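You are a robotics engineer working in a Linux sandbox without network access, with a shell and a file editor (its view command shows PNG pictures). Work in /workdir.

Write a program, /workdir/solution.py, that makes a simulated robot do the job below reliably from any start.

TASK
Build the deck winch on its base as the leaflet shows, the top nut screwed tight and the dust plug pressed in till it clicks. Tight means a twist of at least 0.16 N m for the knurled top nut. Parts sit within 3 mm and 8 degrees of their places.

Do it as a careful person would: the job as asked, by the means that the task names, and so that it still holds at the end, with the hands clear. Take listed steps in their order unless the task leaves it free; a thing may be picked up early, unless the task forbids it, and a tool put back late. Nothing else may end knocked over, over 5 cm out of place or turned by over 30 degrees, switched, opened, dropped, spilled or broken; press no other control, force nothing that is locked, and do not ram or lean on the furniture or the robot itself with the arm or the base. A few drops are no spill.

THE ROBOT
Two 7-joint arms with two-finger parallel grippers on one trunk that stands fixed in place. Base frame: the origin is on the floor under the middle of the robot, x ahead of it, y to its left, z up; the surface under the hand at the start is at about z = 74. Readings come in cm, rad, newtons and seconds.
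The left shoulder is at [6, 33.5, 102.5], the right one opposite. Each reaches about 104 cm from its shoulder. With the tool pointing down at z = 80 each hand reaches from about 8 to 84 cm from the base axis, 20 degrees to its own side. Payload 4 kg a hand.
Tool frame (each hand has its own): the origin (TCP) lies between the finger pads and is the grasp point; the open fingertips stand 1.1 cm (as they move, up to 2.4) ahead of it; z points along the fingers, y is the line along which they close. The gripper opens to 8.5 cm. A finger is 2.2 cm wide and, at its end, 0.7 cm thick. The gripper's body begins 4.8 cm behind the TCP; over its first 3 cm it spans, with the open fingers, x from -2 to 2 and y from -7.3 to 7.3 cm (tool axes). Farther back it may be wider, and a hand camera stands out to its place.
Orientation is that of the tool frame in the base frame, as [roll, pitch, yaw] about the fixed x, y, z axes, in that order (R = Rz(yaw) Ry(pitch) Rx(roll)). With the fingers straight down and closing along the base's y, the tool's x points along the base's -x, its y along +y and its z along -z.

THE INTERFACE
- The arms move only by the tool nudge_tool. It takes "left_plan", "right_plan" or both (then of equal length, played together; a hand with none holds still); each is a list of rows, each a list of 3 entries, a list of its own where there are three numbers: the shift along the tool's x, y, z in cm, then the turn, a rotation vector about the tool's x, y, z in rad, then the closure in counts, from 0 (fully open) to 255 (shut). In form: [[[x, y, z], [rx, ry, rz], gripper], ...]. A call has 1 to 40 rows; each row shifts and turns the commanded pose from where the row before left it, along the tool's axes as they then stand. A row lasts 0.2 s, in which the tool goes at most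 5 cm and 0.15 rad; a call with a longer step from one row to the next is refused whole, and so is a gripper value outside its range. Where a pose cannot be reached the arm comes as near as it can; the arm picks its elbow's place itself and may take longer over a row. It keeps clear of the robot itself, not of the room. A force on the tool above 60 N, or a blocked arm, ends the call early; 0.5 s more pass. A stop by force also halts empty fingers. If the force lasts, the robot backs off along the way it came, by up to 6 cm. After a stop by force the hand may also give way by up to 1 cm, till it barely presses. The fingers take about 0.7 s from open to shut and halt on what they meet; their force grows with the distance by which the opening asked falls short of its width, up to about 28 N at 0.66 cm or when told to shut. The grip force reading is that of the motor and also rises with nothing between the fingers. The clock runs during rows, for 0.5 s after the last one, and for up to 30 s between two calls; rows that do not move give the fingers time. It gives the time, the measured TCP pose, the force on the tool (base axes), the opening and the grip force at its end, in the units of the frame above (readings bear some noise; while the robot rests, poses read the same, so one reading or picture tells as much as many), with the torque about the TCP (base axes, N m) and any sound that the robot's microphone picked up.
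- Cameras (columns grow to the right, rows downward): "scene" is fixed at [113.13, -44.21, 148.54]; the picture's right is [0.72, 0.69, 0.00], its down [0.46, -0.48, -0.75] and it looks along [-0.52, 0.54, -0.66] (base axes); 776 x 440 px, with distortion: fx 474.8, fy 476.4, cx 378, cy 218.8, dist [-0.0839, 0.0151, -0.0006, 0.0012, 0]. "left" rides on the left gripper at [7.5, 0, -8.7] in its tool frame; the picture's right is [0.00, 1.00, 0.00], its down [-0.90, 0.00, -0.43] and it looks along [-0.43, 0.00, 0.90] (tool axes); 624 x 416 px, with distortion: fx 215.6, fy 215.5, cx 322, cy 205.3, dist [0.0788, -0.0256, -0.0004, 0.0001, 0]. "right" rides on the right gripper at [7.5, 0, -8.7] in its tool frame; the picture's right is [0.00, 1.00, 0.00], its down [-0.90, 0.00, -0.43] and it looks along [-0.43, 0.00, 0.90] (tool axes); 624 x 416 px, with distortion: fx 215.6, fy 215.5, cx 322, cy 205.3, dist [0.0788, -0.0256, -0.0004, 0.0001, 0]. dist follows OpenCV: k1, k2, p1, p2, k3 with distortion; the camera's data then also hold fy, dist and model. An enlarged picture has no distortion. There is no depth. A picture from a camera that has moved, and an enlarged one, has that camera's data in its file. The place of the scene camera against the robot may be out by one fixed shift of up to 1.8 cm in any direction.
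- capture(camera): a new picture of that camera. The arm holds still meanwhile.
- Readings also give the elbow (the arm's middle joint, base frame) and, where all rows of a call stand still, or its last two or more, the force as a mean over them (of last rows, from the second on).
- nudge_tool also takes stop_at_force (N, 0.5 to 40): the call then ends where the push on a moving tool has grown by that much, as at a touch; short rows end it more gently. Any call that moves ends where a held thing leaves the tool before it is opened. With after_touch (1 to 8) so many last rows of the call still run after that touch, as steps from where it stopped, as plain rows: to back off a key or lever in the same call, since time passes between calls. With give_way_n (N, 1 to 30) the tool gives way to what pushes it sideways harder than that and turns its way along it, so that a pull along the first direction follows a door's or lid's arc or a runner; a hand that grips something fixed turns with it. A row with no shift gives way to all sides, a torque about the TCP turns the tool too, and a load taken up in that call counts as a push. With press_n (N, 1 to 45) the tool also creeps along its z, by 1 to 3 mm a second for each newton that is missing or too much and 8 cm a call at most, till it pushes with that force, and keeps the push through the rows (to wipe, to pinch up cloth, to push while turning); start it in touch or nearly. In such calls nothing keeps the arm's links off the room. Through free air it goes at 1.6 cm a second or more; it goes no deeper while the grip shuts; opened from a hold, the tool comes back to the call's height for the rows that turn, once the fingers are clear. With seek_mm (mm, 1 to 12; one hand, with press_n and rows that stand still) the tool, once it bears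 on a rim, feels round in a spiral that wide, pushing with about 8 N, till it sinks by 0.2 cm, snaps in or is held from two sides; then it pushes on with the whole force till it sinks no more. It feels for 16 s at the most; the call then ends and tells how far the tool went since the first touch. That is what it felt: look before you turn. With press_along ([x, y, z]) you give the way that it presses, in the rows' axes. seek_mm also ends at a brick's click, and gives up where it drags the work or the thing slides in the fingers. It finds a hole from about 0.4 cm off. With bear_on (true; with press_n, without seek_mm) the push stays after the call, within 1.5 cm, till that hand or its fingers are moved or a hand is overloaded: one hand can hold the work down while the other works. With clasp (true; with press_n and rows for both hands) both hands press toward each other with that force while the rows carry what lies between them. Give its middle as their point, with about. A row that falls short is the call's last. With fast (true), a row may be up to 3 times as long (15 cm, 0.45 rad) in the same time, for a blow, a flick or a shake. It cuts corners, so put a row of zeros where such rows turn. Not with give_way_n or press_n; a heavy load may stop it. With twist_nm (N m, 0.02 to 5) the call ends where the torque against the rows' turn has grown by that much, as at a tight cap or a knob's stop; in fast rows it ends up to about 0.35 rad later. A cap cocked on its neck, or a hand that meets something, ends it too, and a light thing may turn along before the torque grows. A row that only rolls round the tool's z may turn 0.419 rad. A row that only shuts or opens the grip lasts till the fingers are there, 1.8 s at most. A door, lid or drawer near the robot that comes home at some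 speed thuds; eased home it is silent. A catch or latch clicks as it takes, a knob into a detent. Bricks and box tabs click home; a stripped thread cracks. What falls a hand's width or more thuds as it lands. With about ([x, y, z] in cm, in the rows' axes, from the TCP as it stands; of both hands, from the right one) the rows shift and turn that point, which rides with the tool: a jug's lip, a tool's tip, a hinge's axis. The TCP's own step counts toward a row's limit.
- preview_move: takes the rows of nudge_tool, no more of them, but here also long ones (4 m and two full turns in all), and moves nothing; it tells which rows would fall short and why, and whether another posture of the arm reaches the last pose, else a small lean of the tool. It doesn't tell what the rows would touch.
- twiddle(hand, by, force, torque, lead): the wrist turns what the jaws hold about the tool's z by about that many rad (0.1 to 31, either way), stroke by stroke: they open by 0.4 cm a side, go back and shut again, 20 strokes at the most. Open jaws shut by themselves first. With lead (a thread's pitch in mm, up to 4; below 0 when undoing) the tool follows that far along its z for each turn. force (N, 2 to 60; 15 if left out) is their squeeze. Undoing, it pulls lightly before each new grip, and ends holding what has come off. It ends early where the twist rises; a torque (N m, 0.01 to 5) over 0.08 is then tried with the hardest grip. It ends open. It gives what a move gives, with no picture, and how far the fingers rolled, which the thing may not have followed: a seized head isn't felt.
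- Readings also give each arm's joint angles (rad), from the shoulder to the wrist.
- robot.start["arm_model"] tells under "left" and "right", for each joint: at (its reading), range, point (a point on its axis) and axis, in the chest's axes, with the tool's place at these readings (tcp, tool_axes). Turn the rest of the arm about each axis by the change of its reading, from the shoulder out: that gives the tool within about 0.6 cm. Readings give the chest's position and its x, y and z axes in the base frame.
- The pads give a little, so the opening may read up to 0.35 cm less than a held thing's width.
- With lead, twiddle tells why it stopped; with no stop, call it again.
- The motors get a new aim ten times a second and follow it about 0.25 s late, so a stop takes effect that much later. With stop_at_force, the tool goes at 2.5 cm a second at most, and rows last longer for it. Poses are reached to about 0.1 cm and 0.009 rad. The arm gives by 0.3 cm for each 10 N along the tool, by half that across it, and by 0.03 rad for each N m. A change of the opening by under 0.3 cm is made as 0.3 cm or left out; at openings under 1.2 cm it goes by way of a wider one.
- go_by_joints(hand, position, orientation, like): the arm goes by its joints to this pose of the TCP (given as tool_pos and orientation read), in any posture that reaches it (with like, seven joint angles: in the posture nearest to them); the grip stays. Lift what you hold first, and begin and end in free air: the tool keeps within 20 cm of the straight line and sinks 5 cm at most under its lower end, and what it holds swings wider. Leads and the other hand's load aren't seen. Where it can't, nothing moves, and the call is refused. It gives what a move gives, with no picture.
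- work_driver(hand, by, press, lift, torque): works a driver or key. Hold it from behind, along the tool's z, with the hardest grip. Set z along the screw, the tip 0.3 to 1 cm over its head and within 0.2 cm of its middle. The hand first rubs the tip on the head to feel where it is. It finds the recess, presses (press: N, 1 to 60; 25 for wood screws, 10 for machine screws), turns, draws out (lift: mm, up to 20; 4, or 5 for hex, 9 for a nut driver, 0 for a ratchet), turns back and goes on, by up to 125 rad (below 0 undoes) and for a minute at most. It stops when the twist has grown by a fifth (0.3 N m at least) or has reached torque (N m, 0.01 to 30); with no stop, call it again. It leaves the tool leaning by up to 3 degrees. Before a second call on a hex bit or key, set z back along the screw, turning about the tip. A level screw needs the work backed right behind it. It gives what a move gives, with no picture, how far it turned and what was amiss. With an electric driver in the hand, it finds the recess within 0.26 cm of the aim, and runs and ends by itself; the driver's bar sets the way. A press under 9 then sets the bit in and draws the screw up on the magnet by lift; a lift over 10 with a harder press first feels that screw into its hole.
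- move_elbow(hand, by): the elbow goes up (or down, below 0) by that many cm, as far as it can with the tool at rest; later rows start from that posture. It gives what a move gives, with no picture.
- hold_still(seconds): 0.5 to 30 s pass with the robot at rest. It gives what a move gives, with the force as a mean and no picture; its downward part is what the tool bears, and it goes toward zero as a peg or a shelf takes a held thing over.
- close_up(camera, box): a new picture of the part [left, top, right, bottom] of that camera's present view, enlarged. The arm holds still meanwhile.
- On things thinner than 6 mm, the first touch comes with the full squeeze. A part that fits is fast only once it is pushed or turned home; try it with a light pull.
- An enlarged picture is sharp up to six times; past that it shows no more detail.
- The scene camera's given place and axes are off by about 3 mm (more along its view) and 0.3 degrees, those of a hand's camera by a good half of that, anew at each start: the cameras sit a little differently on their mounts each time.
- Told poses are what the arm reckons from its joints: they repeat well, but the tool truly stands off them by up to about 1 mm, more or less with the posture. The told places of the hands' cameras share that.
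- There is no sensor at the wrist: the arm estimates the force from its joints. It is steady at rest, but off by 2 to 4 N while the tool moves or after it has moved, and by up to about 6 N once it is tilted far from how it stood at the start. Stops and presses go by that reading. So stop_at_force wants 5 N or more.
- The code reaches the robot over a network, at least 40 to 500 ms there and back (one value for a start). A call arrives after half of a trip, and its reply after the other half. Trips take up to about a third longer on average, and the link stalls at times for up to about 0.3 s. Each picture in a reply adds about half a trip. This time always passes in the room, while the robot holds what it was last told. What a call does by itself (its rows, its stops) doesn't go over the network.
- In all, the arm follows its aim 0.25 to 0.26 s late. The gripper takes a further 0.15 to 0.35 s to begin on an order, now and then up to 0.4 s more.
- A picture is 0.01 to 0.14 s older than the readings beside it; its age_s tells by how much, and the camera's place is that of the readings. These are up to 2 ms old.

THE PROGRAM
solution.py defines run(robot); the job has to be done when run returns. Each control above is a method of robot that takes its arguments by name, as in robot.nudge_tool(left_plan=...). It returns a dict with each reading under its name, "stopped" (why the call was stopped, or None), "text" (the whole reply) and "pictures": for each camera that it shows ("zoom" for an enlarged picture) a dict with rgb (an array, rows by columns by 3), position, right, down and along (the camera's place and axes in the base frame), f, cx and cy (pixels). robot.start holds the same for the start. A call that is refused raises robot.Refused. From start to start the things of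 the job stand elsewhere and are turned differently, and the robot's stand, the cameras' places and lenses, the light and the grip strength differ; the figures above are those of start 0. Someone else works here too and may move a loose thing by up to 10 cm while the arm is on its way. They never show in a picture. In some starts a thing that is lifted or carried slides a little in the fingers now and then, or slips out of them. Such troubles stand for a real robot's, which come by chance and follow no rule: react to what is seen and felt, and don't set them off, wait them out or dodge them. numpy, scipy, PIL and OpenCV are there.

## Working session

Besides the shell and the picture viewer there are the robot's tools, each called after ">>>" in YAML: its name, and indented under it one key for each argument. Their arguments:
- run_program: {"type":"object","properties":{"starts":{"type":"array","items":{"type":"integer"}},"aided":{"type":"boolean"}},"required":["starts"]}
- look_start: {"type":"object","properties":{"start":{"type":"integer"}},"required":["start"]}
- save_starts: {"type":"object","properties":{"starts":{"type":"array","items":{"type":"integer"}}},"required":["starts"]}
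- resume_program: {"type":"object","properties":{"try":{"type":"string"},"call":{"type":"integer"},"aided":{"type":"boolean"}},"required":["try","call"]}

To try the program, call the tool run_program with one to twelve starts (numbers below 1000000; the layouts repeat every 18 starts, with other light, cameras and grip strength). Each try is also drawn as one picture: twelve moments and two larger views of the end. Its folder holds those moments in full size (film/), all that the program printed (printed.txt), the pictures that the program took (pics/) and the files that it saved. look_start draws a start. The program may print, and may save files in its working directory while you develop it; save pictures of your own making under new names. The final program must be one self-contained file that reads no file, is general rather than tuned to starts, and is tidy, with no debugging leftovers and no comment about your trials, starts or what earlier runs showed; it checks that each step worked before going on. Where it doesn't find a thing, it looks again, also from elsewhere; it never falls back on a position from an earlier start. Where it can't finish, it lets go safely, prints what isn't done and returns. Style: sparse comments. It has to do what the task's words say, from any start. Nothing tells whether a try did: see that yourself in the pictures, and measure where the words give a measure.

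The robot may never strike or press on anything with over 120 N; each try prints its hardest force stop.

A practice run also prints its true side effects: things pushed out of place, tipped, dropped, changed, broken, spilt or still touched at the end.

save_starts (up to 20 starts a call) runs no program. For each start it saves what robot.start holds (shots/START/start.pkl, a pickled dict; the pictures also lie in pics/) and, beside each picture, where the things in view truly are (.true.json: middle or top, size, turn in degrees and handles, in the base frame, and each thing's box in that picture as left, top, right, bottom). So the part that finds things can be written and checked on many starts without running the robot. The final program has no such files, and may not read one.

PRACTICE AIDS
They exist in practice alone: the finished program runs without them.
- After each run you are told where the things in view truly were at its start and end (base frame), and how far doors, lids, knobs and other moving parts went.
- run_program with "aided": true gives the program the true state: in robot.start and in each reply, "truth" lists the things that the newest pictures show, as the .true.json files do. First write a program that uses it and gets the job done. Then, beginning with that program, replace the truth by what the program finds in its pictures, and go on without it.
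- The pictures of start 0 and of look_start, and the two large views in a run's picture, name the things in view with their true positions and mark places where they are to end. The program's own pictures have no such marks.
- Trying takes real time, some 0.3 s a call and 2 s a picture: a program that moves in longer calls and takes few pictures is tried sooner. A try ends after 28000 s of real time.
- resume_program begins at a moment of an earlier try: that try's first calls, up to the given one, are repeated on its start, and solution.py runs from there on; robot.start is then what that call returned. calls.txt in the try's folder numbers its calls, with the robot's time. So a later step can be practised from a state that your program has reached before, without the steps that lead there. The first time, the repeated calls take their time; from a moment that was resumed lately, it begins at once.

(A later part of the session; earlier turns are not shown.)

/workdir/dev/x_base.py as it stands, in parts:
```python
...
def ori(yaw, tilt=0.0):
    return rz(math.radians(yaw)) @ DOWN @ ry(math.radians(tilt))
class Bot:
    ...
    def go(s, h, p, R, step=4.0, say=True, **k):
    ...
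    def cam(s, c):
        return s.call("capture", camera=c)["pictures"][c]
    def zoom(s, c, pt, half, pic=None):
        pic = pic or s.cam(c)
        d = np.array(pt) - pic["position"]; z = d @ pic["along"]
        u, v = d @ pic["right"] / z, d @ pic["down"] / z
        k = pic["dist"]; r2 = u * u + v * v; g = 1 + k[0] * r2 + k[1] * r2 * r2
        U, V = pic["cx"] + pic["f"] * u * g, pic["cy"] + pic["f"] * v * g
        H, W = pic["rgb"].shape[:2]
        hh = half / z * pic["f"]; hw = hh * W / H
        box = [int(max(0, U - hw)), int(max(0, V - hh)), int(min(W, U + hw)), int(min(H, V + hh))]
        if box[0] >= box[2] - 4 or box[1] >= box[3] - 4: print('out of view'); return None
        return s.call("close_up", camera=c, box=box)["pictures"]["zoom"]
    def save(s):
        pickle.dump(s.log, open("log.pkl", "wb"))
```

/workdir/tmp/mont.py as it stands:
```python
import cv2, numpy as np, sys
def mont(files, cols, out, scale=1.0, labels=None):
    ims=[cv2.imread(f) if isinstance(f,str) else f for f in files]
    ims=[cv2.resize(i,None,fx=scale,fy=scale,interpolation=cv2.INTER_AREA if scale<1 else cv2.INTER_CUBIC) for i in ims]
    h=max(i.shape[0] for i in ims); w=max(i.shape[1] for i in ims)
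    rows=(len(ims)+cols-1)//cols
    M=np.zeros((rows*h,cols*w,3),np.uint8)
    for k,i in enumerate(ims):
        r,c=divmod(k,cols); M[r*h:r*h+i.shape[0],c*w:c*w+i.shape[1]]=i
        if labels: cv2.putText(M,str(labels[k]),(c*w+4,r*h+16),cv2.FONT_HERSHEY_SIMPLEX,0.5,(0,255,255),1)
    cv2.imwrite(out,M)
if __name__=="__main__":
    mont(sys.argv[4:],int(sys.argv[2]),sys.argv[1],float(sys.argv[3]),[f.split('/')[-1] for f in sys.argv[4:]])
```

>>> run_program:
  starts: [0]

```text
start 0: the program ran to its end; ended at 38 s after 47 calls; force stops 0; side effects: none; picture: runs/005_start0/film.png
truly, at the start (base frame, cm): gear pin middle [60.4, 13.0, 75.2], turned 134.0 degrees; winch gear middle [56.1, 4.2, 74.6], turned 3.0 degrees; roller bearing middle [92.2, 3.6, 74.9], turned 159.0 degrees; gear pin middle [65.9, -9.6, 75.2], turned -78.0 degrees; winch gear middle [60.9, -10.7, 74.6], turned 66.0 degrees; roller bearing middle [56.8, 20.1, 74.9], turned -126.0 degrees; thrust washer middle [66.0, -18.0, 75.0], turned 90.0 degrees; bearing spacer middle [82.9, -14.0, 74.6], turned 80.0 degrees; winch drum middle [59.7, 45.2, 77.5], turned -123.0 degrees; drive shaft middle [76.1, 14.3, 77.2], turned 97.0 degrees; knurled top nut middle [71.4, 23.0, 74.7], turned 117.0 degrees; dust plug middle [53.4, -0.5, 74.9], turned -100.0 degrees; winch leaflet middle [34.4, 7.4, 87.3], turned 83.0 degrees; glove box middle [29.0, -38.0, 77.0], turned 93.0 degrees
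truly, at the end (base frame, cm): gear pin middle [60.4, 13.0, 75.2], turned 134.0 degrees; winch gear middle [56.1, 4.2, 74.6], turned 3.0 degrees; roller bearing middle [92.2, 3.6, 74.9], turned 159.0 degrees; gear pin middle [65.9, -9.6, 75.2], turned -78.0 degrees; winch gear middle [60.9, -10.7, 74.6], turned 66.0 degrees; roller bearing middle [56.8, 20.1, 74.9], turned -126.0 degrees; thrust washer middle [66.0, -18.0, 75.0], turned 90.0 degrees; bearing spacer middle [82.9, -14.0, 74.6], turned 80.0 degrees; winch drum middle [59.7, 45.2, 77.5], turned -123.0 degrees; drive shaft middle [76.1, 14.3, 77.2], turned 97.0 degrees; knurled top nut middle [71.8, 28.3, 74.7], turned 123.0 degrees; dust plug middle [53.4, -0.5, 74.9], turned -100.0 degrees; winch leaflet middle [34.4, 7.4, 87.3], turned 83.0 degrees; glove box middle [29.0, -38.0, 77.0], turned 93.0 degrees
0. 0.] [65.98 26.95 95.02] 11.4
rel (0.02, 0, 0) (0, 0, 0) 1 0 -> [0.1   0.005 0.01 ] [0. 0. 0.] [66.04 26.87 95.01] 12.2
rel (-0.05, 0, 0) (0, 0, 0) 1 0 -> [-0.12   0.004  0.01 ] [-0.     0.001 -0.   ] [65.96 26.96 95.  ] 13.0
rel (-0.05, 0, 0) (0, 0, 0) 1 0 -> [ 0.008  0.006 -0.01 ] [ 0.    -0.001  0.   ] [65.96 26.95 95.01] 13.7
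rel (-0.05, 0, 0) (0, 0, 0) 1 0 -> [-0.093 -0.013  0.01 ] [0. 0. 0.] [65.91 27.03 95.  ] 14.5
rel (0, 0.1, 0) (0, 0, 0) 1 0 -> [-0.004  0.114 -0.   ] [-0.     0.     0.002] [65.82 26.96 95.  ] 15.3
rel (0, 0.1, 0) (0, 0, 0) 1 0 -> [ 0.038  0.11  -0.   ] [0. 0. 0.] [65.76 26.86 95.  ] 16.1
rel (0, 0.1, 0) (0, 0, 0) 1 0 -> [ 0.001  0.092 -0.01 ] [0. 0. 0.] [65.69 26.8  95.01] 16.8
rel (0, -0.1, 0) (0, 0, 0) 1 3 -> [-0.003 -0.106  0.05 ] [ 0.    -0.    -0.002] [65.77 26.87 94.96] 18.2
rel (0, -0.1, 0) (0, 0, 0) 1 3 -> [-0.009 -0.099  0.   ] [0. 0. 0.] [65.84 26.94 94.96] 19.6
rel (0, 0, 0) (0.003, 0, 0) 1 0 -> [ 0.   -0.   -0.01] [0. 0. 0.] [65.84 26.94 94.97] 20.4
rel (0, 0, 0) (0.003, 0, 0) 1 0 -> [0.002 0.028 0.01 ] [0.009 0.    0.003] [65.82 26.92 94.96] 21.1
rel (0, 0, 0) (0.003, 0, 0) 1 0 -> [ 0.005 -0.022 -0.02 ] [ 0.    -0.    -0.002] [65.84 26.93 94.98] 21.9
rel (3, 0, 0) (0, 0, 0) 3 0 -> [ 8.956 -0.037  0.048] [-0.    -0.004 -0.001] [71.61 20.08 94.95] 23.1
rel (0, 0, 0) (0, 0, 0) 1 0 -> [ 0.045  0.024 -0.07 ] [0.    0.004 0.001] [71.62 20.03 95.02] 23.9
rel (-3, 0, 0) (0, 0, 0) 3 0 -> [-9.037  0.088 -0.009] [-0.     0.003  0.001] [65.76 26.91 95.01] 25.1
rel (0, 0, 0) (0, 0, 0) 1 0 -> [ 0.041 -0.018  0.02 ] [ 0.    -0.003 -0.001] [65.8  26.89 94.99] 25.8
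rel (0, 0, 0) (0, 0, 0) 1 0 -> [-0.    0.    0.01] [0. 0. 0.] [65.8  26.89 94.98] 26.6
[65.8  26.89 94.99]
go left [68 27 95] err [ 0.03  0.01 -0.04] [ 0.172 -0.033  0.413] F [-0.1, 2.4, 2.1] t 32.7 None J [0.335, 0.878, 0.632, 0.901, -0.471, 1.48, -1.429]
go left [68 25 84] err [0.02 0.02 0.07] [-0.229  0.024 -0.218] F [0.9, 0.3, 0.0] t 33.9 None J [0.389, 0.981, 0.621, 1.072, -0.539, 1.237, -1.384]
PIC 31 base
PIC 32 post
PIC 33 low
PIC 34 nut
PIC 35 shaft
PIC 36 bearing
PIC 37 pin
go left [69 24 84] err [ 0.03 -0.11  0.07] [ 0.221 -0.169 -0.1  ] F [-0.6, -1.2, 1.2] t 36.5 None J [-0.007, 1.03, 0.305, 1.056, -0.887, 1.344, -1.052]
go left [69.  22.  79.5] err [-0.05  0.07 -0.1 ] [ 0.107  0.075 -0.041] F [-0.3, 1.3, 1.8] t 37.5 None J [0.014, 1.091, 0.283, 1.084, -0.911, 1.262, -1.019]
PIC 41 base
PIC 42 post
PIC 43 low
PIC 44 nut
PIC 45 shaft
PIC 46 bearing
PIC 47 pin
```

```bash
cd /workdir; cat runs/005_start0/printed.txt | cut -c1-150 | head -30
```

```text
go left [ 62  20 104] err [0.07 0.04 0.  ] [-0.034  0.115  0.023] F [-1.7, 1.0, -0.4] t 1.8 None J [0.065, 0.702, -0.382, 0.902, 0.243, 1.574, 2.779]
go left [66 27 95] err [-0.01 -0.05  0.  ] [ 0.044 -0.231 -0.191] F [-0.7, 3.6, 0.2] t 5.9 None J [0.154, 0.773, 0.126, 1.011, -0.091, 1.358, 0.831]
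rel (0, 0, 0) (0, 0, 0) 1 0 -> [-0.006  0.008 -0.01 ] [ 0.    -0.    -0.002] [65.98 26.95 95.01] 6.7
rel (0, 0, 0) (0, 0, 0) 1 0 -> [ 0.   -0.   -0.01] [0. 0. 0.] [65.98 26.95 95.02] 7.5
rel (0, 0, 0) (0, 0, 0) 1 0 -> [0. 0. 0.] [0. 0. 0.] [65.98 26.95 95.02] 8.3
rel (0.02, 0, 0) (0, 0, 0) 1 0 -> [0. 0. 0.] [0. 0. 0.] [65.98 26.95 95.02] 9.1
rel (0.02, 0, 0) (0, 0, 0) 1 0 -> [0. 0. 0.] [0. 0. 0.] [65.98 26.95 95.02] 9.8
rel (0.02, 0, 0) (0, 0, 0) 1 0 -> [0. 0. 0.] [0. 0. 0.] [65.98 26.95 95.02] 10.6
rel (0.02, 0, 0) (0, 0, 0) 1 0 -> [0. 0. 0.] [0. 0. 0.] [65.98 26.95 95.02] 11.4
rel (0.02, 0, 0) (0, 0, 0) 1 0 -> [0.1   0.005 0.01 ] [0. 0. 0.] [66.04 26.87 95.01] 12.2
rel (-0.05, 0, 0) (0, 0, 0) 1 0 -> [-0.12   0.004  0.01 ] [-0.     0.001 -0.   ] [65.96 26.96 95.  ] 13.0
rel (-0.05, 0, 0) (0, 0, 0) 1 0 -> [ 0.008  0.006 -0.01 ] [ 0.    -0.001  0.   ] [65.96 26.95 95.01] 13.7
rel (-0.05, 0, 0) (0, 0, 0) 1 0 -> [-0.093 -0.013  0.01 ] [0. 0. 0.] [65.91 27.03 95.  ] 14.5
rel (0, 0.1, 0) (0, 0, 0) 1 0 -> [-0.004  0.114 -0.   ] [-0.     0.     0.002] [65.82 26.96 95.  ] 15.3
rel (0, 0.1, 0) (0, 0, 0) 1 0 -> [ 0.038  0.11  -0.   ] [0. 0. 0.] [65.76 26.86 95.  ] 16.1
rel (0, 0.1, 0) (0, 0, 0) 1 0 -> [ 0.001  0.092 -0.01 ] [0. 0. 0.] [65.69 26.8  95.01] 16.8
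rel (0, -0.1, 0) (0, 0, 0) 1 3 -> [-0.003 -0.106  0.05 ] [ 0.    -0.    -0.002] [65.77 26.87 94.96] 18.2
rel (0, -0.1, 0) (0, 0, 0) 1 3 -> [-0.009 -0.099  0.   ] [0. 0. 0.] [65.84 26.94 94.96] 19.6
rel (0, 0, 0) (0.003, 0, 0) 1 0 -> [ 0.   -0.   -0.01] [0. 0. 0.] [65.84 26.94 94.97] 20.4
rel (0, 0, 0) (0.003, 0, 0) 1 0 -> [0.002 0.028 0.01 ] [0.009 0.    0.003] [65.82 26.92 94.96] 21.1
rel (0, 0, 0) (0.003, 0, 0) 1 0 -> [ 0.005 -0.022 -0.02 ] [ 0.    -0.    -0.002] [65.84 26.93 94.98] 21.9
rel (3, 0, 0) (0, 0, 0) 3 0 -> [ 8.956 -0.037  0.048] [-0.    -0.004 -0.001] [71.61 20.08 94.95] 23.1
rel (0, 0, 0) (0, 0, 0) 1 0 -> [ 0.045  0.024 -0.07 ] [0.    0.004 0.001] [71.62 20.03 95.02] 23.9
rel (-3, 0, 0) (0, 0, 0) 3 0 -> [-9.037  0.088 -0.009] [-0.     0.003  0.001] [65.76 26.91 95.01] 25.1
rel (0, 0, 0) (0, 0, 0) 1 0 -> [ 0.041 -0.018  0.02 ] [ 0.    -0.003 -0.001] [65.8  26.89 94.99] 25.8
rel (0, 0, 0) (0, 0, 0) 1 0 -> [-0.    0.    0.01] [0. 0. 0.] [65.8  26.89 94.98] 26.6
[65.8  26.89 94.99]
go left [68 27 95] err [ 0.03  0.01 -0.04] [ 0.172 -0.033  0.413] F [-0.1, 2.4, 2.1] t 32.7 None J [0.335, 0.878, 0.632, 0.901, -0.471, 1.48, -1.429]
go left [68 25 84] err [0.02 0.02 0.07] [-0.229  0.024 -0.218] F [0.9, 0.3, 0.0] t 33.9 None J [0.389, 0.981, 0.621, 1.072, -0.539, 1.237, -1.384]
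PIC 31 base
```

```bash
cd /workdir/runs/005_start0/pics; python3 ../../../tmp/mont.py ../../../tmp/a.png 3 0.85 031_zoom.png 033_zoom.png 035_zoom.png 041_zoom.png 042_zoom.png 043_zoom.png 045_zoom.png 046_zoom.png ../../004_start0/pics/014_zoom.png
```

```text
[ WARN:0@0.009] global loadsave.cpp:275 findDecoder imread_('031_zoom.png'): can't open/read file: check file path/integrity
[ WARN:0@0.009] global loadsave.cpp:275 findDecoder imread_('033_zoom.png'): can't open/read file: check file path/integrity
[ WARN:0@0.009] global loadsave.cpp:275 findDecoder imread_('035_zoom.png'): can't open/read file: check file path/integrity
[ WARN:0@0.034] global loadsave.cpp:275 findDecoder imread_('045_zoom.png'): can't open/read file: check file path/integrity
[ WARN:0@0.034] global loadsave.cpp:275 findDecoder imread_('046_zoom.png'): can't open/read file: check file path/integrity
[ WARN:0@0.034] global loadsave.cpp:275 findDecoder imread_('../../004_start0/pics/014_zoom.png'): can't open/read file: check file path/integrity
Traceback (most recent call last):
  File "/workdir/runs/005_start0/pics/../../../tmp/mont.py", line 13, in <module>
    mont(sys.argv[4:],int(sys.argv[2]),sys.argv[1],float(sys.argv[3]),[f.split('/')[-1] for f in sys.argv[4:]])
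    ~~~~^^^^^^^^^^^^^^^^^^^^^^^^^^^^^^^^^^^^^^^^^^^^^^^^^^^^^^^^^^^^^^^^^^^^^^^^^^^^^^^^^^^^^^^^^^^^^^^^^^^^^^^
  File "/workdir/runs/005_start0/pics/../../../tmp/mont.py", line 4, in mont
    ims=[cv2.resize(i,None,fx=scale,fy=scale,interpolation=cv2.INTER_AREA if scale<1 else cv2.INTER_CUBIC) for i in ims]
         ~~~~~~~~~~^^^^^^^^^^^^^^^^^^^^^^^^^^^^^^^^^^^^^^^^^^^^^^^^^^^^^^^^^^^^^^^^^^^^^^^^^^^^^^^^^^^^^^^
cv2.error: OpenCV(4.12.0) /io/opencv/modules/imgproc/src/resize.cpp:4208: error: (-215:Assertion failed) !ssize.empty() in function 'resize'
```

View /workdir/tmp/a.png

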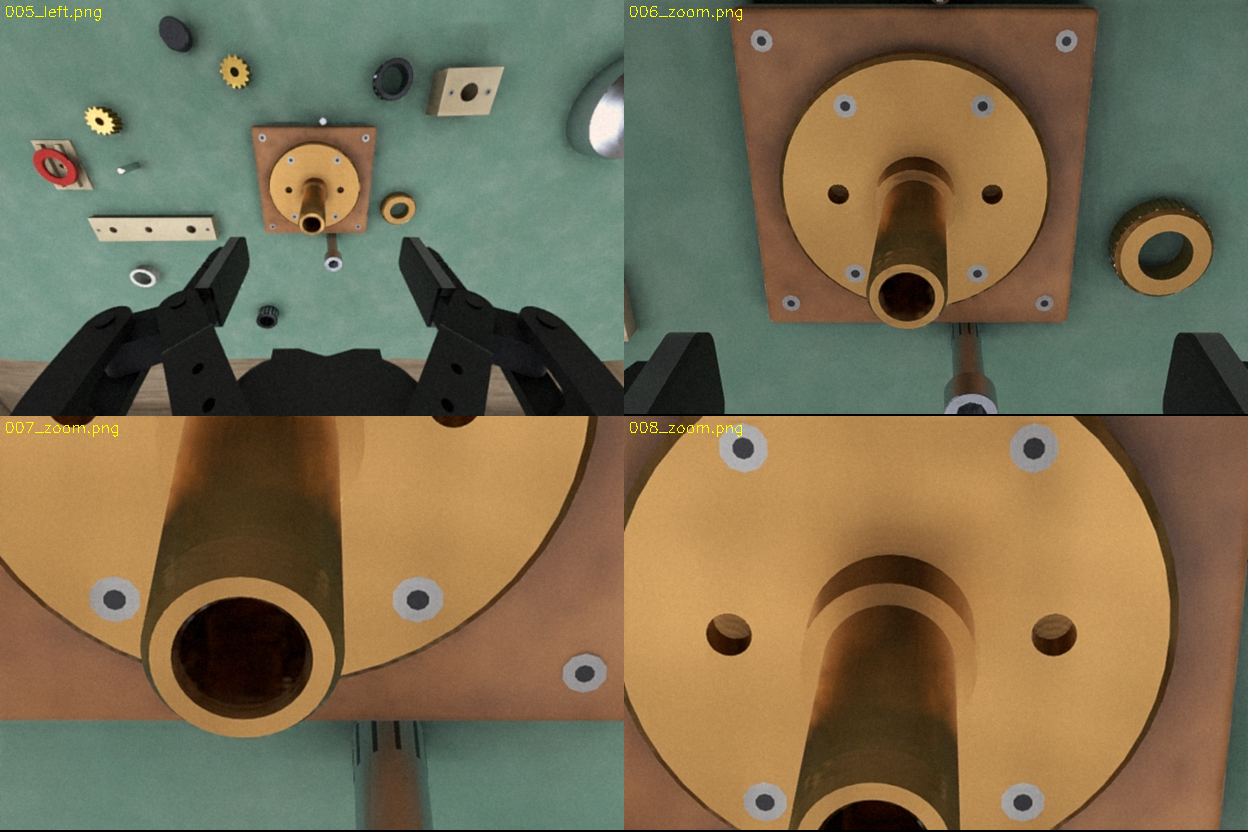

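```bash
cd /workdir/runs/005_start0/pics; ls *.png ../../004_start0/pics/*.png | tr '\n' ' '; f=($(ls *zoom.png)); g=($(ls ../../004_start0/pics/*zoom.png)); python3 ../../../tmp/mont.py ../../../tmp/a.png 3 0.85 ${f[0]} ${f[2]} ${f[4]} ${f[7]} ${f[8]} ${f[9]} ${f[11]} ${f[12]} ${g[5]}
```

```text
../../004_start0/pics/000_left.png ../../004_start0/pics/000_right.png ../../004_start0/pics/000_scene.png ../../004_start0/pics/005_left.png ../../004_start0/pics/006_zoom.png ../../004_start0/pics/007_zoom.png ../../004_start0/pics/009_left.png ../../004_start0/pics/010_zoom.png ../../004_start0/pics/011_zoom.png ../../004_start0/pics/012_zoom.png ../../004_start0/pics/014_left.png ../../004_start0/pics/015_zoom.png ../../004_start0/pics/021_left.png ../../004_start0/pics/022_zoom.png 000_left.png 000_right.png 000_scene.png 036_left.png 037_zoom.png 038_zoom.png 039_zoom.png 040_zoom.png 041_zoom.png 042_zoom.png 043_zoom.png 046_left.png 047_zoom.png 048_zoom.png 049_zoom.png 050_zoom.png 051_zoom.png 052_zoom.png 053_zoom.png 
```

View /workdir/tmp/a.png

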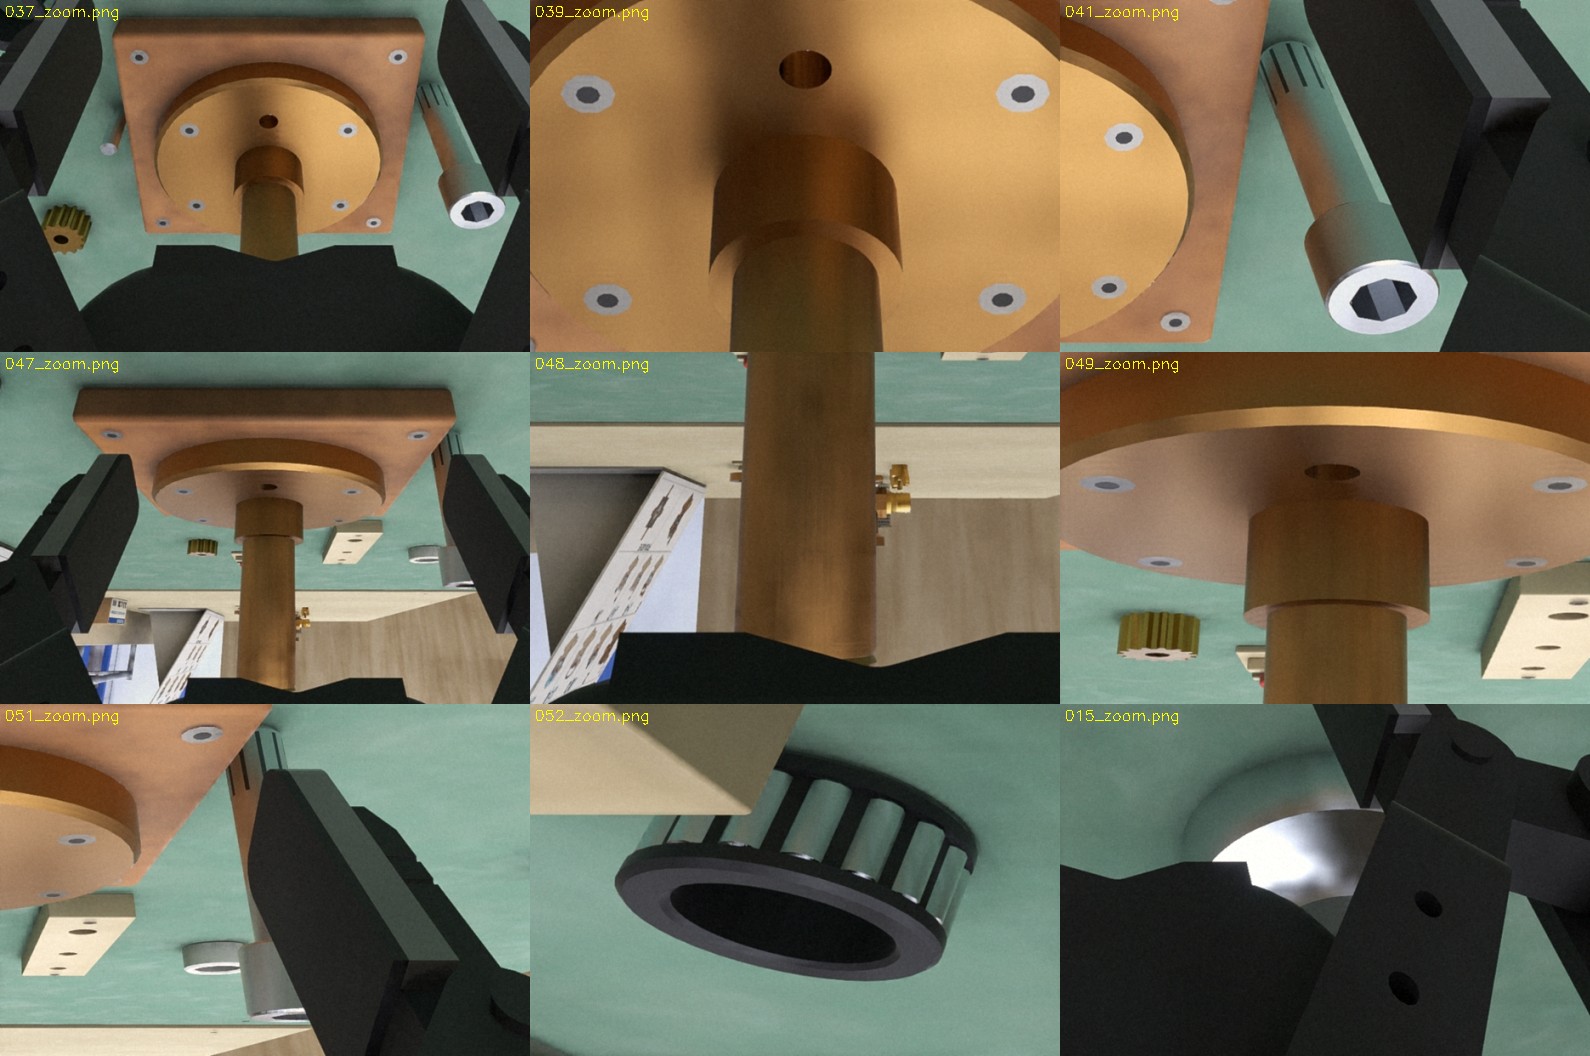

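```bash
cd /workdir; cat > dev/meas.py <<'EOF'
import json, cv2, numpy as np, sys
from scipy.optimize import least_squares
from scipy.ndimage import map_coordinates
sys.path.insert(0,'/workdir/tmp')
from mont import mont
np.set_printoptions(precision=3, suppress=True, linewidth=160)
def load(path):
    d=json.load(open(path+'.json')); d['rgb']=cv2.cvtColor(cv2.imread(path+'.png'),cv2.COLOR_BGR2RGB)
    for k in ('position','right','down','along'): d[k]=np.array(d[k],float)
    return d
def proj(p,P,off=0):
    d=np.asarray(P,float)-p['position']-off; z=d@p['along']; u=d@p['right']/z; v=d@p['down']/z
    if p.get('dist') is not None:
        k=p['dist']; r2=u*u+v*v; g=1+k[0]*r2+k[1]*r2*r2
        u,v=u*g+2*k[2]*u*v+k[3]*(r2+2*u*u), v*g+k[2]*(r2+2*v*v)+2*k[3]*u*v
    return np.stack([p['cx']+p['f']*u,p['cy']+p.get('fy',p['f'])*v],-1)
def ortho(p,c,half,n=600,e1=(0,1,0),e2=(1,0,0)):
    g=np.linspace(-half,half,n); A,B=np.meshgrid(g,g)
    P=np.array(c,float)+A[...,None]*np.array(e1)+B[...,None]*np.array(e2)
    uv=proj(p,P).astype(np.float32)
    return cv2.remap(p['rgb'],uv[...,0],uv[...,1],cv2.INTER_CUBIC)
def spots(p,pts,rad):
    out=[]
    g=p['rgb'].astype(float).mean(2)
    for P in pts:
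        uv=proj(p,P); r=rad*p['f']/((np.array(P)-p['position'])@p['along'])
        H,W=g.shape
        if not(r*2<uv[0]<W-2*r and 2*r<uv[1]<H-2*r): out.append(None); continue
        s=cv2.GaussianBlur(g,(0,0),r*0.55)-cv2.GaussianBlur(g,(0,0),r*1.3)
        x0,y0=max(int(uv[0]-3*r),0),max(int(uv[1]-3*r),0); w=s[y0:y0+int(6*r),x0:x0+int(6*r)]
        j,i=np.unravel_index(w.argmin(),w.shape); m=np.clip(w.min()*0.6-w,0,None); Y,X=np.mgrid[:w.shape[0],:w.shape[1]]
        m*=((Y-j)**2+(X-i)**2<(1.5*r)**2)
        out.append(np.array([x0+(m*X).sum()/m.sum(),y0+(m*Y).sum()/m.sum()]))
    return out
def circ(c,r,a): return np.array(c,float)+r*np.stack([np.cos(a),np.sin(a),0*a],-1)
def draw(p,circles,col=(0,255,255),off=0):
    im=cv2.cvtColor(p['rgb'],cv2.COLOR_RGB2BGR).copy()
    for c,r in circles:
        for q in proj(p,circ(c,r,np.linspace(0,2*np.pi,60,endpoint=False)),off):
            if abs(q).max()<5000: cv2.circle(im,(int(round(q[0])),int(round(q[1]))),0,col,-1)
    return im
def section(p,xy,z0,z1,half,s=60,off=0):
    v=np.array(xy,float)-(p['position']+off)[:2]; v/=np.linalg.norm(v); e=np.array([v[1],-v[0],0])
    A,Z=np.meshgrid(np.arange(-half*s,half*s+1)/s,z1-np.arange((z1-z0)*s+1)/s)
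    P=np.array([xy[0],xy[1],0])+A[...,None]*e+Z[...,None]*np.array([0,0,1.])
    uv=proj(p,P,off).astype(np.float32)
    im=cv2.cvtColor(cv2.remap(p['rgb'],uv[...,0],uv[...,1],cv2.INTER_CUBIC),cv2.COLOR_RGB2BGR)
    for z in np.arange(np.ceil(z0*2)/2,z1+.01,.5):
        y=int(round((z1-z)*s))
        for a in np.arange(-int(half*2)/2,half+.01,.5): cv2.circle(im,(int(round((a+half)*s)),y),1,(255,0,255) if z%1==0 and a%1==0 else (255,255,0),-1)
        if z%1==0: cv2.putText(im,f'{z:.0f}',(0,y),0,0.4,(0,255,255),1)
    return im
EOF
python3 - <<'EOF'
import sys; sys.path.insert(0,'/workdir/dev')
from meas import *
R='/workdir/runs/'
ps=[load(R+f) for f in ('003_start0/pics/006_zoom','003_start0/pics/018_zoom','004_start0/pics/006_zoom','004_start0/pics/010_zoom','005_start0/pics/037_zoom','005_start0/pics/047_zoom')]
for p in ps: print({k:v for k,v in p.items() if k!='rgb'})
mont([cv2.cvtColor(ortho(p,[68,13,76.3],8,400),cv2.COLOR_RGB2BGR) for p in ps],3,'/workdir/tmp/a.png')
EOF
```

```text
{'position': array([ 58.51,  13.02, 100.72]), 'right': array([-0.001,  1.   , -0.001]), 'down': array([0.903, 0.002, 0.429]), 'along': array([ 0.429, -0.   , -0.903]), 'f': 642.5, 'cx': 313.4, 'cy': 239.6, 'age_s': 0.121}
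{'position': array([ 71.3 ,   7.67, 100.71]), 'right': array([-0.706, -0.708,  0.003]), 'down': array([-0.638,  0.638,  0.432]), 'along': array([-0.307,  0.303, -0.902]), 'f': 608.6, 'cx': 352.1, 'cy': 318.7, 'age_s': 0.106}
{'position': array([66.01,  8.53, 98.68]), 'right': array([-1.   ,  0.002,  0.003]), 'down': array([0.003, 0.903, 0.429]), 'along': array([-0.002,  0.429, -0.903]), 'f': 650.3, 'cx': 372.4, 'cy': 363.6, 'age_s': 0.114}
{'position': array([67.95, 18.54, 98.63]), 'right': array([-1.   ,  0.003,  0.003]), 'down': array([0.004, 0.903, 0.429]), 'along': array([-0.002,  0.429, -0.903]), 'f': 529.8, 'cx': 317.6, 'cy': 551.4, 'age_s': 0.128}
{'position': array([67.99, 32.58, 92.69]), 'right': array([ 1.   , -0.002, -0.001]), 'down': array([-0.001, -0.901,  0.434]), 'along': array([-0.001, -0.434, -0.901]), 'f': 577.8, 'cx': 311.9, 'cy': -85.0, 'age_s': 0.124}
{'position': array([68.96, 33.3 , 82.29]), 'right': array([ 1.   ,  0.001, -0.001]), 'down': array([ 0.002, -0.494,  0.869]), 'along': array([ 0.001, -0.869, -0.494]), 'f': 524.3, 'cx': 337.0, 'cy': 44.4, 'age_s': 0.12}
```

View /workdir/tmp/a.png

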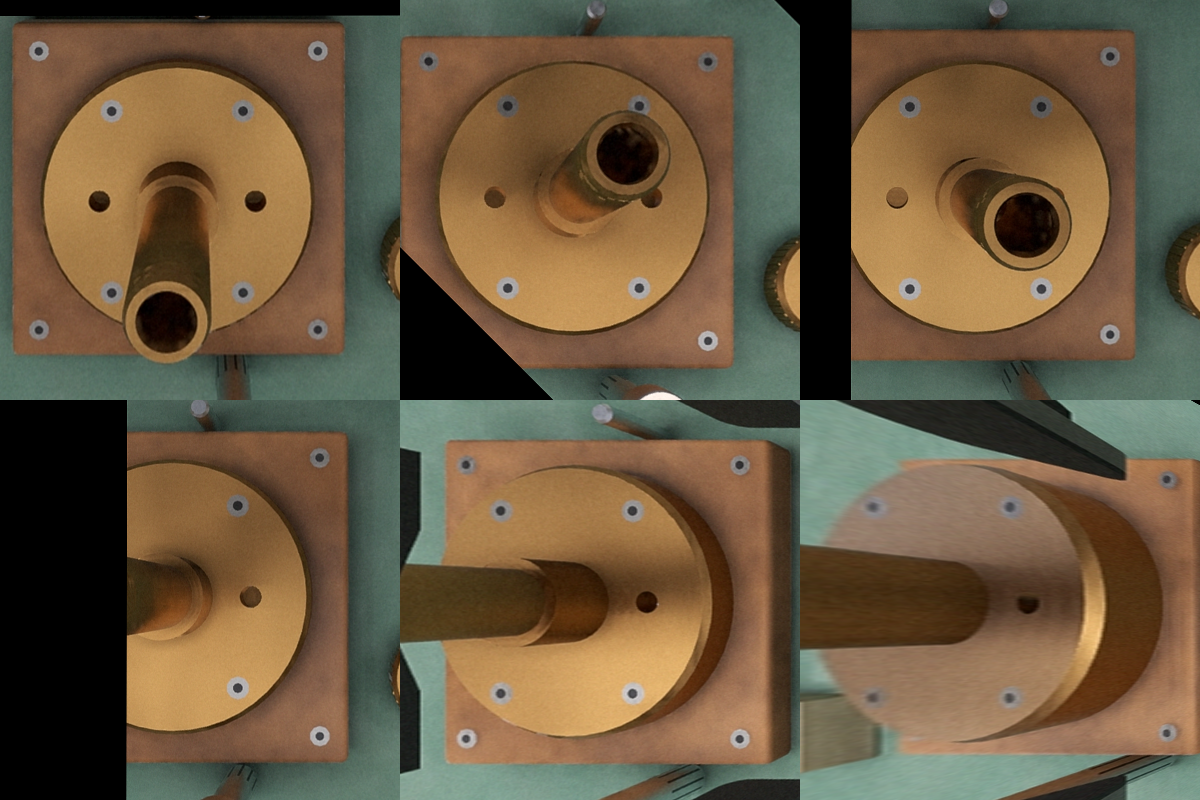

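```bash
cd /workdir; cat > tmp/ba.py <<'EOF'
import sys; sys.path.insert(0,'/workdir/dev')
from meas import *
from scipy.spatial.transform import Rotation as Rot
R='/workdir/runs/'
ps=[load(R+f) for f in ('003_start0/pics/006_zoom','003_start0/pics/008_zoom','003_start0/pics/018_zoom','004_start0/pics/006_zoom','004_start0/pics/010_zoom','005_start0/pics/037_zoom','005_start0/pics/039_zoom','005_start0/pics/047_zoom','005_start0/pics/049_zoom')]
def pts(q):
    x,y,yaw,zd,zp,a,b,c=q[:8]
    L=[(sx*a,sy*b,zd) for sx in(-1,1) for sy in(-1,1)]+[(sx*c,sy*c,zp) for sx in(-1,1) for sy in(-1,1)]
    return np.array(L)@Rot.from_euler('z',yaw).as_matrix().T+[x,y,0]
def fix(p,q):
    C=np.stack([p['right'],p['down'],p['along']],1); C2=C@Rot.from_rotvec(q[3:6]).as_matrix()
    return dict(p,position=p['position']+C@q[:3],right=C2[:,0],down=C2[:,1],along=C2[:,2])
q=np.r_[68,12,0,76.4,75.4,3.64,2.63,5.8,np.zeros(6)]
for it in range(3):
    obs=[spots(fix(p,q[8:]),pts(q),0.17) for p in ps]
    def res(q):
        P=pts(q); o=[]
        for p,ob in zip(ps,obs):
            pp=fix(p,q[8:]); uv=proj(pp,P)
            for k,u in enumerate(ob):
                if u is not None: o+=list((uv[k]-u)*((P[k]-pp['position'])@pp['along'])/p['f'])
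        return np.r_[o,q[8:11]*0.02,q[11:]*2]
    s=least_squares(res,q,loss='cauchy',f_scale=0.03 if it else 0.1); q=s.x
    print(q[:11],np.degrees(q[11:]),np.median(abs(s.fun)))
for p,ob in zip(ps,obs):
    pp=fix(p,q[8:]); P=pts(q); uv=proj(pp,P)
    print(' '.join('%5.2f,%5.2f'%tuple((uv[k]-u)*((P[k]-pp['position'])@pp['along'])/p['f']) if u is not None else '     -     ' for k,u in enumerate(ob)))
np.save('/workdir/tmp/q0.npy',q)
f=lambda n: fix(load(R+n),q[8:])
mont([section(f(n),q[:2],74,85,6,50) for n in ('005_start0/pics/047_zoom','005_start0/pics/049_zoom','003_start0/pics/006_zoom')],3,'/workdir/tmp/a.png')
EOF
python3 tmp/ba.py
```

```text
[68.004 11.995  0.001 76.881 75.676  3.607  2.604  5.807 -0.167  0.143 -0.241] [-0.001  0.128 -0.043] 0.01154942613755898
[68.    11.994  0.001 76.851 75.626  3.602  2.605  5.807 -0.139  0.101 -0.208] [-0.056  0.068 -0.035] 0.009321384297511628
[68.    11.993  0.001 76.851 75.626  3.602  2.605  5.807 -0.139  0.101 -0.208] [-0.056  0.067 -0.036] 0.009379641511694018
-0.00, 0.01 -0.00, 0.01 -0.01, 0.01 -0.00, 0.02 -0.00,-0.00  0.01, 0.00 -0.00, 0.01 -0.00, 0.02
 0.00,-0.01 -0.00,-0.01 -0.00,-0.02 -0.00,-0.02      -           -           -           -     
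-0.02, 0.01 -0.01,-0.01 -0.00, 0.00 -0.01, 0.00 -0.02,-0.00 -0.01,-0.00      -      -0.01,-0.00
 0.02,-0.01  0.01,-0.00  0.01,-0.01  0.01,-0.00      -       0.01,-0.02      -       0.01,-0.01
     -       0.00, 0.01      -       0.01,-0.00      -       0.00, 0.01      -       0.00, 0.00
 0.01, 0.03  0.01, 0.02  0.02, 0.03  0.02, 0.02  0.02, 0.01  0.01, 0.00  0.02, 0.00  0.02,-0.00
-0.01,-0.02 -0.00,-0.02 -0.02,-0.02 -0.01,-0.02      -           -           -           -     
-0.01, 0.00 -0.02, 0.02  0.17,-0.40 -0.06, 0.01  0.03,-0.07 -0.00, 0.01  0.01,-0.39 -0.06, 0.01
-0.02,-0.02  0.46, 0.50  0.25,-0.42 -0.03,-0.00 -0.09,-0.12      -           -           -     
```

View /workdir/tmp/a.png

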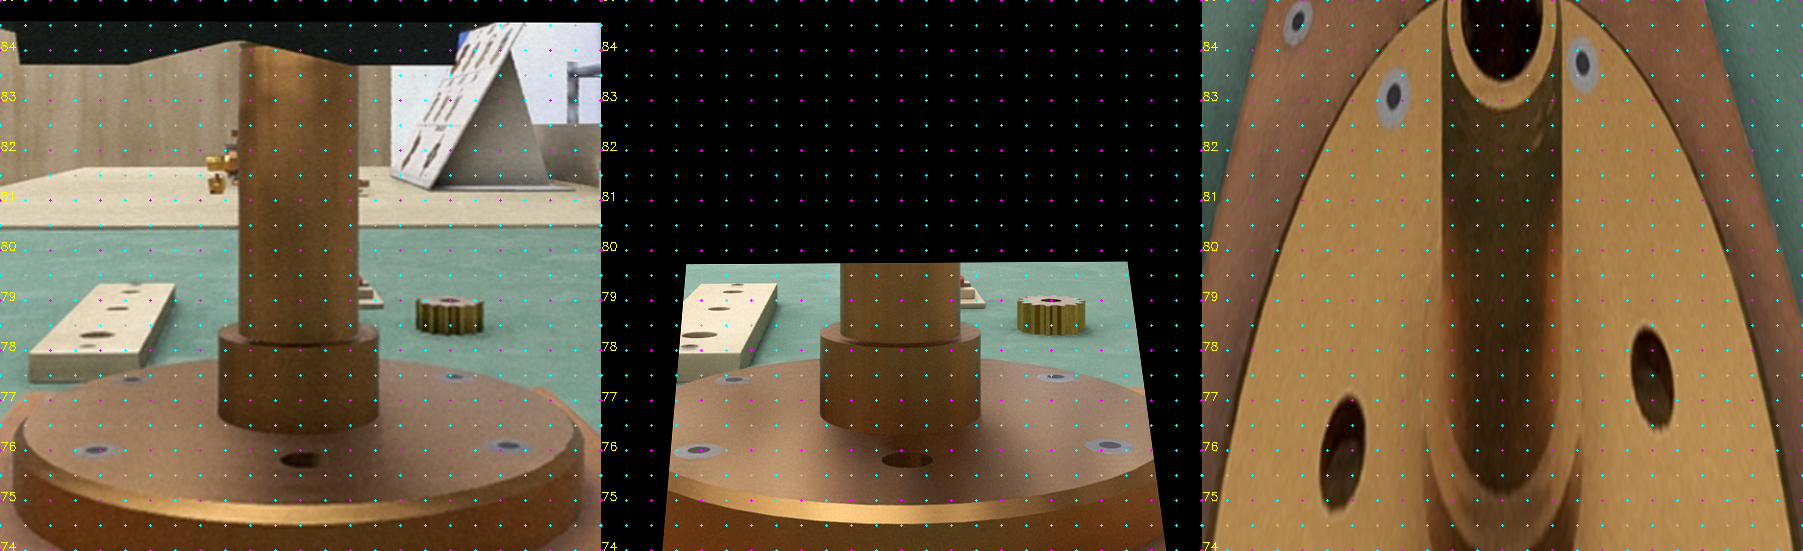

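```bash
cd /workdir
cat dev/x_base.py - > solution.py <<'EOF'
def run(robot):
    b = Bot(robot); b.meas = False
    L, R = "left", "right"
    def shots(h, items):
        p = b.cam(h)
        for name, pt, half in items:
            b.zoom(h, pt, half, p)
            print("PIC", len(b.log), name)
    b.go(L, [64, 30, 104], ori(0), say=False)
    b.go(L, [67, 30, 86], ori(0), say=False)
    shots(L, [("drum", [59.7, 45.2, 77.5], 7), ("bearing", [56.8, 20.1, 75], 2.6)])
    b.go(L, [66, 42, 92], ori(0), say=False)
    shots(L, [("drum", [59.7, 45.2, 78], 7), ("drumtop", [59.7, 45.2, 80.9], 3.2)])
    b.go(L, [70, 32, 84], ori(0), say=False)
    shots(L, [("nut", [71.4, 23, 75], 3)])
    b.go(L, [66, 20, 90], ori(0), say=False)
    shots(L, [("pin", [60.4, 13, 75.3], 2.5), ("gear", [56.1, 4.2, 74.6], 2.5), ("post", [68, 12, 84], 2.5)])
    b.go(R, [60, -18, 104], ori(0), say=False)
    b.go(L, [55, 40, 104], ori(0), say=False)
    b.go(R, [66, -20, 82], ori(0), say=False)
    shots(R, [("gear", [60.9, -10.7, 74.6], 2.5), ("washer", [66, -18, 75], 4), ("pin", [65.9, -9.6, 75.3], 2.5)])
    b.go(R, [63, -11, 81], ori(0), say=False)
    shots(R, [("plug", [53.4, -0.5, 75], 2.5), ("gear", [60.9, -10.7, 74.6], 2.5)])
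    b.go(R, [73, -17, 84], ori(180, 0), say=False)
    shots(R, [("spacer", [82.9, -14, 74.6], 2.6), ("washer", [66, -18, 75], 4)])
    b.save()
EOF
sed -i 's/    b.go(R, \[73, -17, 84\], ori(180, 0), say=False)/    b.go(R, [70, -17, 84], ori(90, 0), say=False); b.go(R, [73, -17, 84], ori(180, 0), say=False)/' solution.py
```

```text
(no output)
```

>>> run_program:
  starts: [0]

```text
start 0: the program ran to its end; ended at 21 s after 33 calls; force stops 0; side effects: none; picture: runs/006_start0/film.png
truly, at the start (base frame, cm): gear pin middle [60.4, 13.0, 75.2], turned 134.0 degrees; winch gear middle [56.1, 4.2, 74.6], turned 3.0 degrees; roller bearing middle [92.2, 3.6, 74.9], turned 159.0 degrees; gear pin middle [65.9, -9.6, 75.2], turned -78.0 degrees; winch gear middle [60.9, -10.7, 74.6], turned 66.0 degrees; roller bearing middle [56.8, 20.1, 74.9], turned -126.0 degrees; thrust washer middle [66.0, -18.0, 75.0], turned 90.0 degrees; bearing spacer middle [82.9, -14.0, 74.6], turned 80.0 degrees; winch drum middle [59.7, 45.2, 77.5], turned -123.0 degrees; drive shaft middle [76.1, 14.3, 77.2], turned 97.0 degrees; knurled top nut middle [71.4, 23.0, 74.7], turned 117.0 degrees; dust plug middle [53.4, -0.5, 74.9], turned -100.0 degrees; winch leaflet middle [34.4, 7.4, 87.3], turned 83.0 degrees; glove box middle [29.0, -38.0, 77.0], turned 93.0 degrees
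truly, at the end (base frame, cm): gear pin middle [60.4, 13.0, 75.2], turned 134.0 degrees; winch gear middle [56.1, 4.2, 74.6], turned 3.0 degrees; roller bearing middle [92.2, 3.6, 74.9], turned 159.0 degrees; gear pin middle [65.9, -9.6, 75.2], turned -78.0 degrees; winch gear middle [60.9, -10.7, 74.6], turned 66.0 degrees; roller bearing middle [56.8, 20.1, 74.9], turned -126.0 degrees; thrust washer middle [66.0, -18.0, 75.0], turned 90.0 degrees; bearing spacer middle [82.9, -14.0, 74.6], turned 80.0 degrees; winch drum middle [59.7, 45.2, 77.5], turned -123.0 degrees; drive shaft middle [76.1, 14.3, 77.2], turned 97.0 degrees; knurled top nut middle [71.4, 23.0, 74.7], turned 117.0 degrees; dust plug middle [53.4, -0.5, 74.9], turned -100.0 degrees; winch leaflet middle [34.4, 7.4, 87.3], turned 83.0 degrees; screw box middle [29.0, 64.0, 76.9], turned 84.0 degrees; glove box middle [29.0, -38.0, 77.0], turned 93.0 degrees
PIC 4 drum
PIC 5 bearing
PIC 8 drum
PIC 9 drumtop
PIC 12 nut
PIC 15 pin
PIC 16 gear
PIC 17 post
PIC 22 gear
PIC 23 washer
PIC 24 pin
PIC 27 plug
PIC 28 gear
PIC 32 spacer
PIC 33 washer
```

```bash
cd /workdir/runs/006_start0/pics; python3 ../../../tmp/mont.py ../../../tmp/a.png 4 0.66 *zoom.png
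```

```text
(no output)
```

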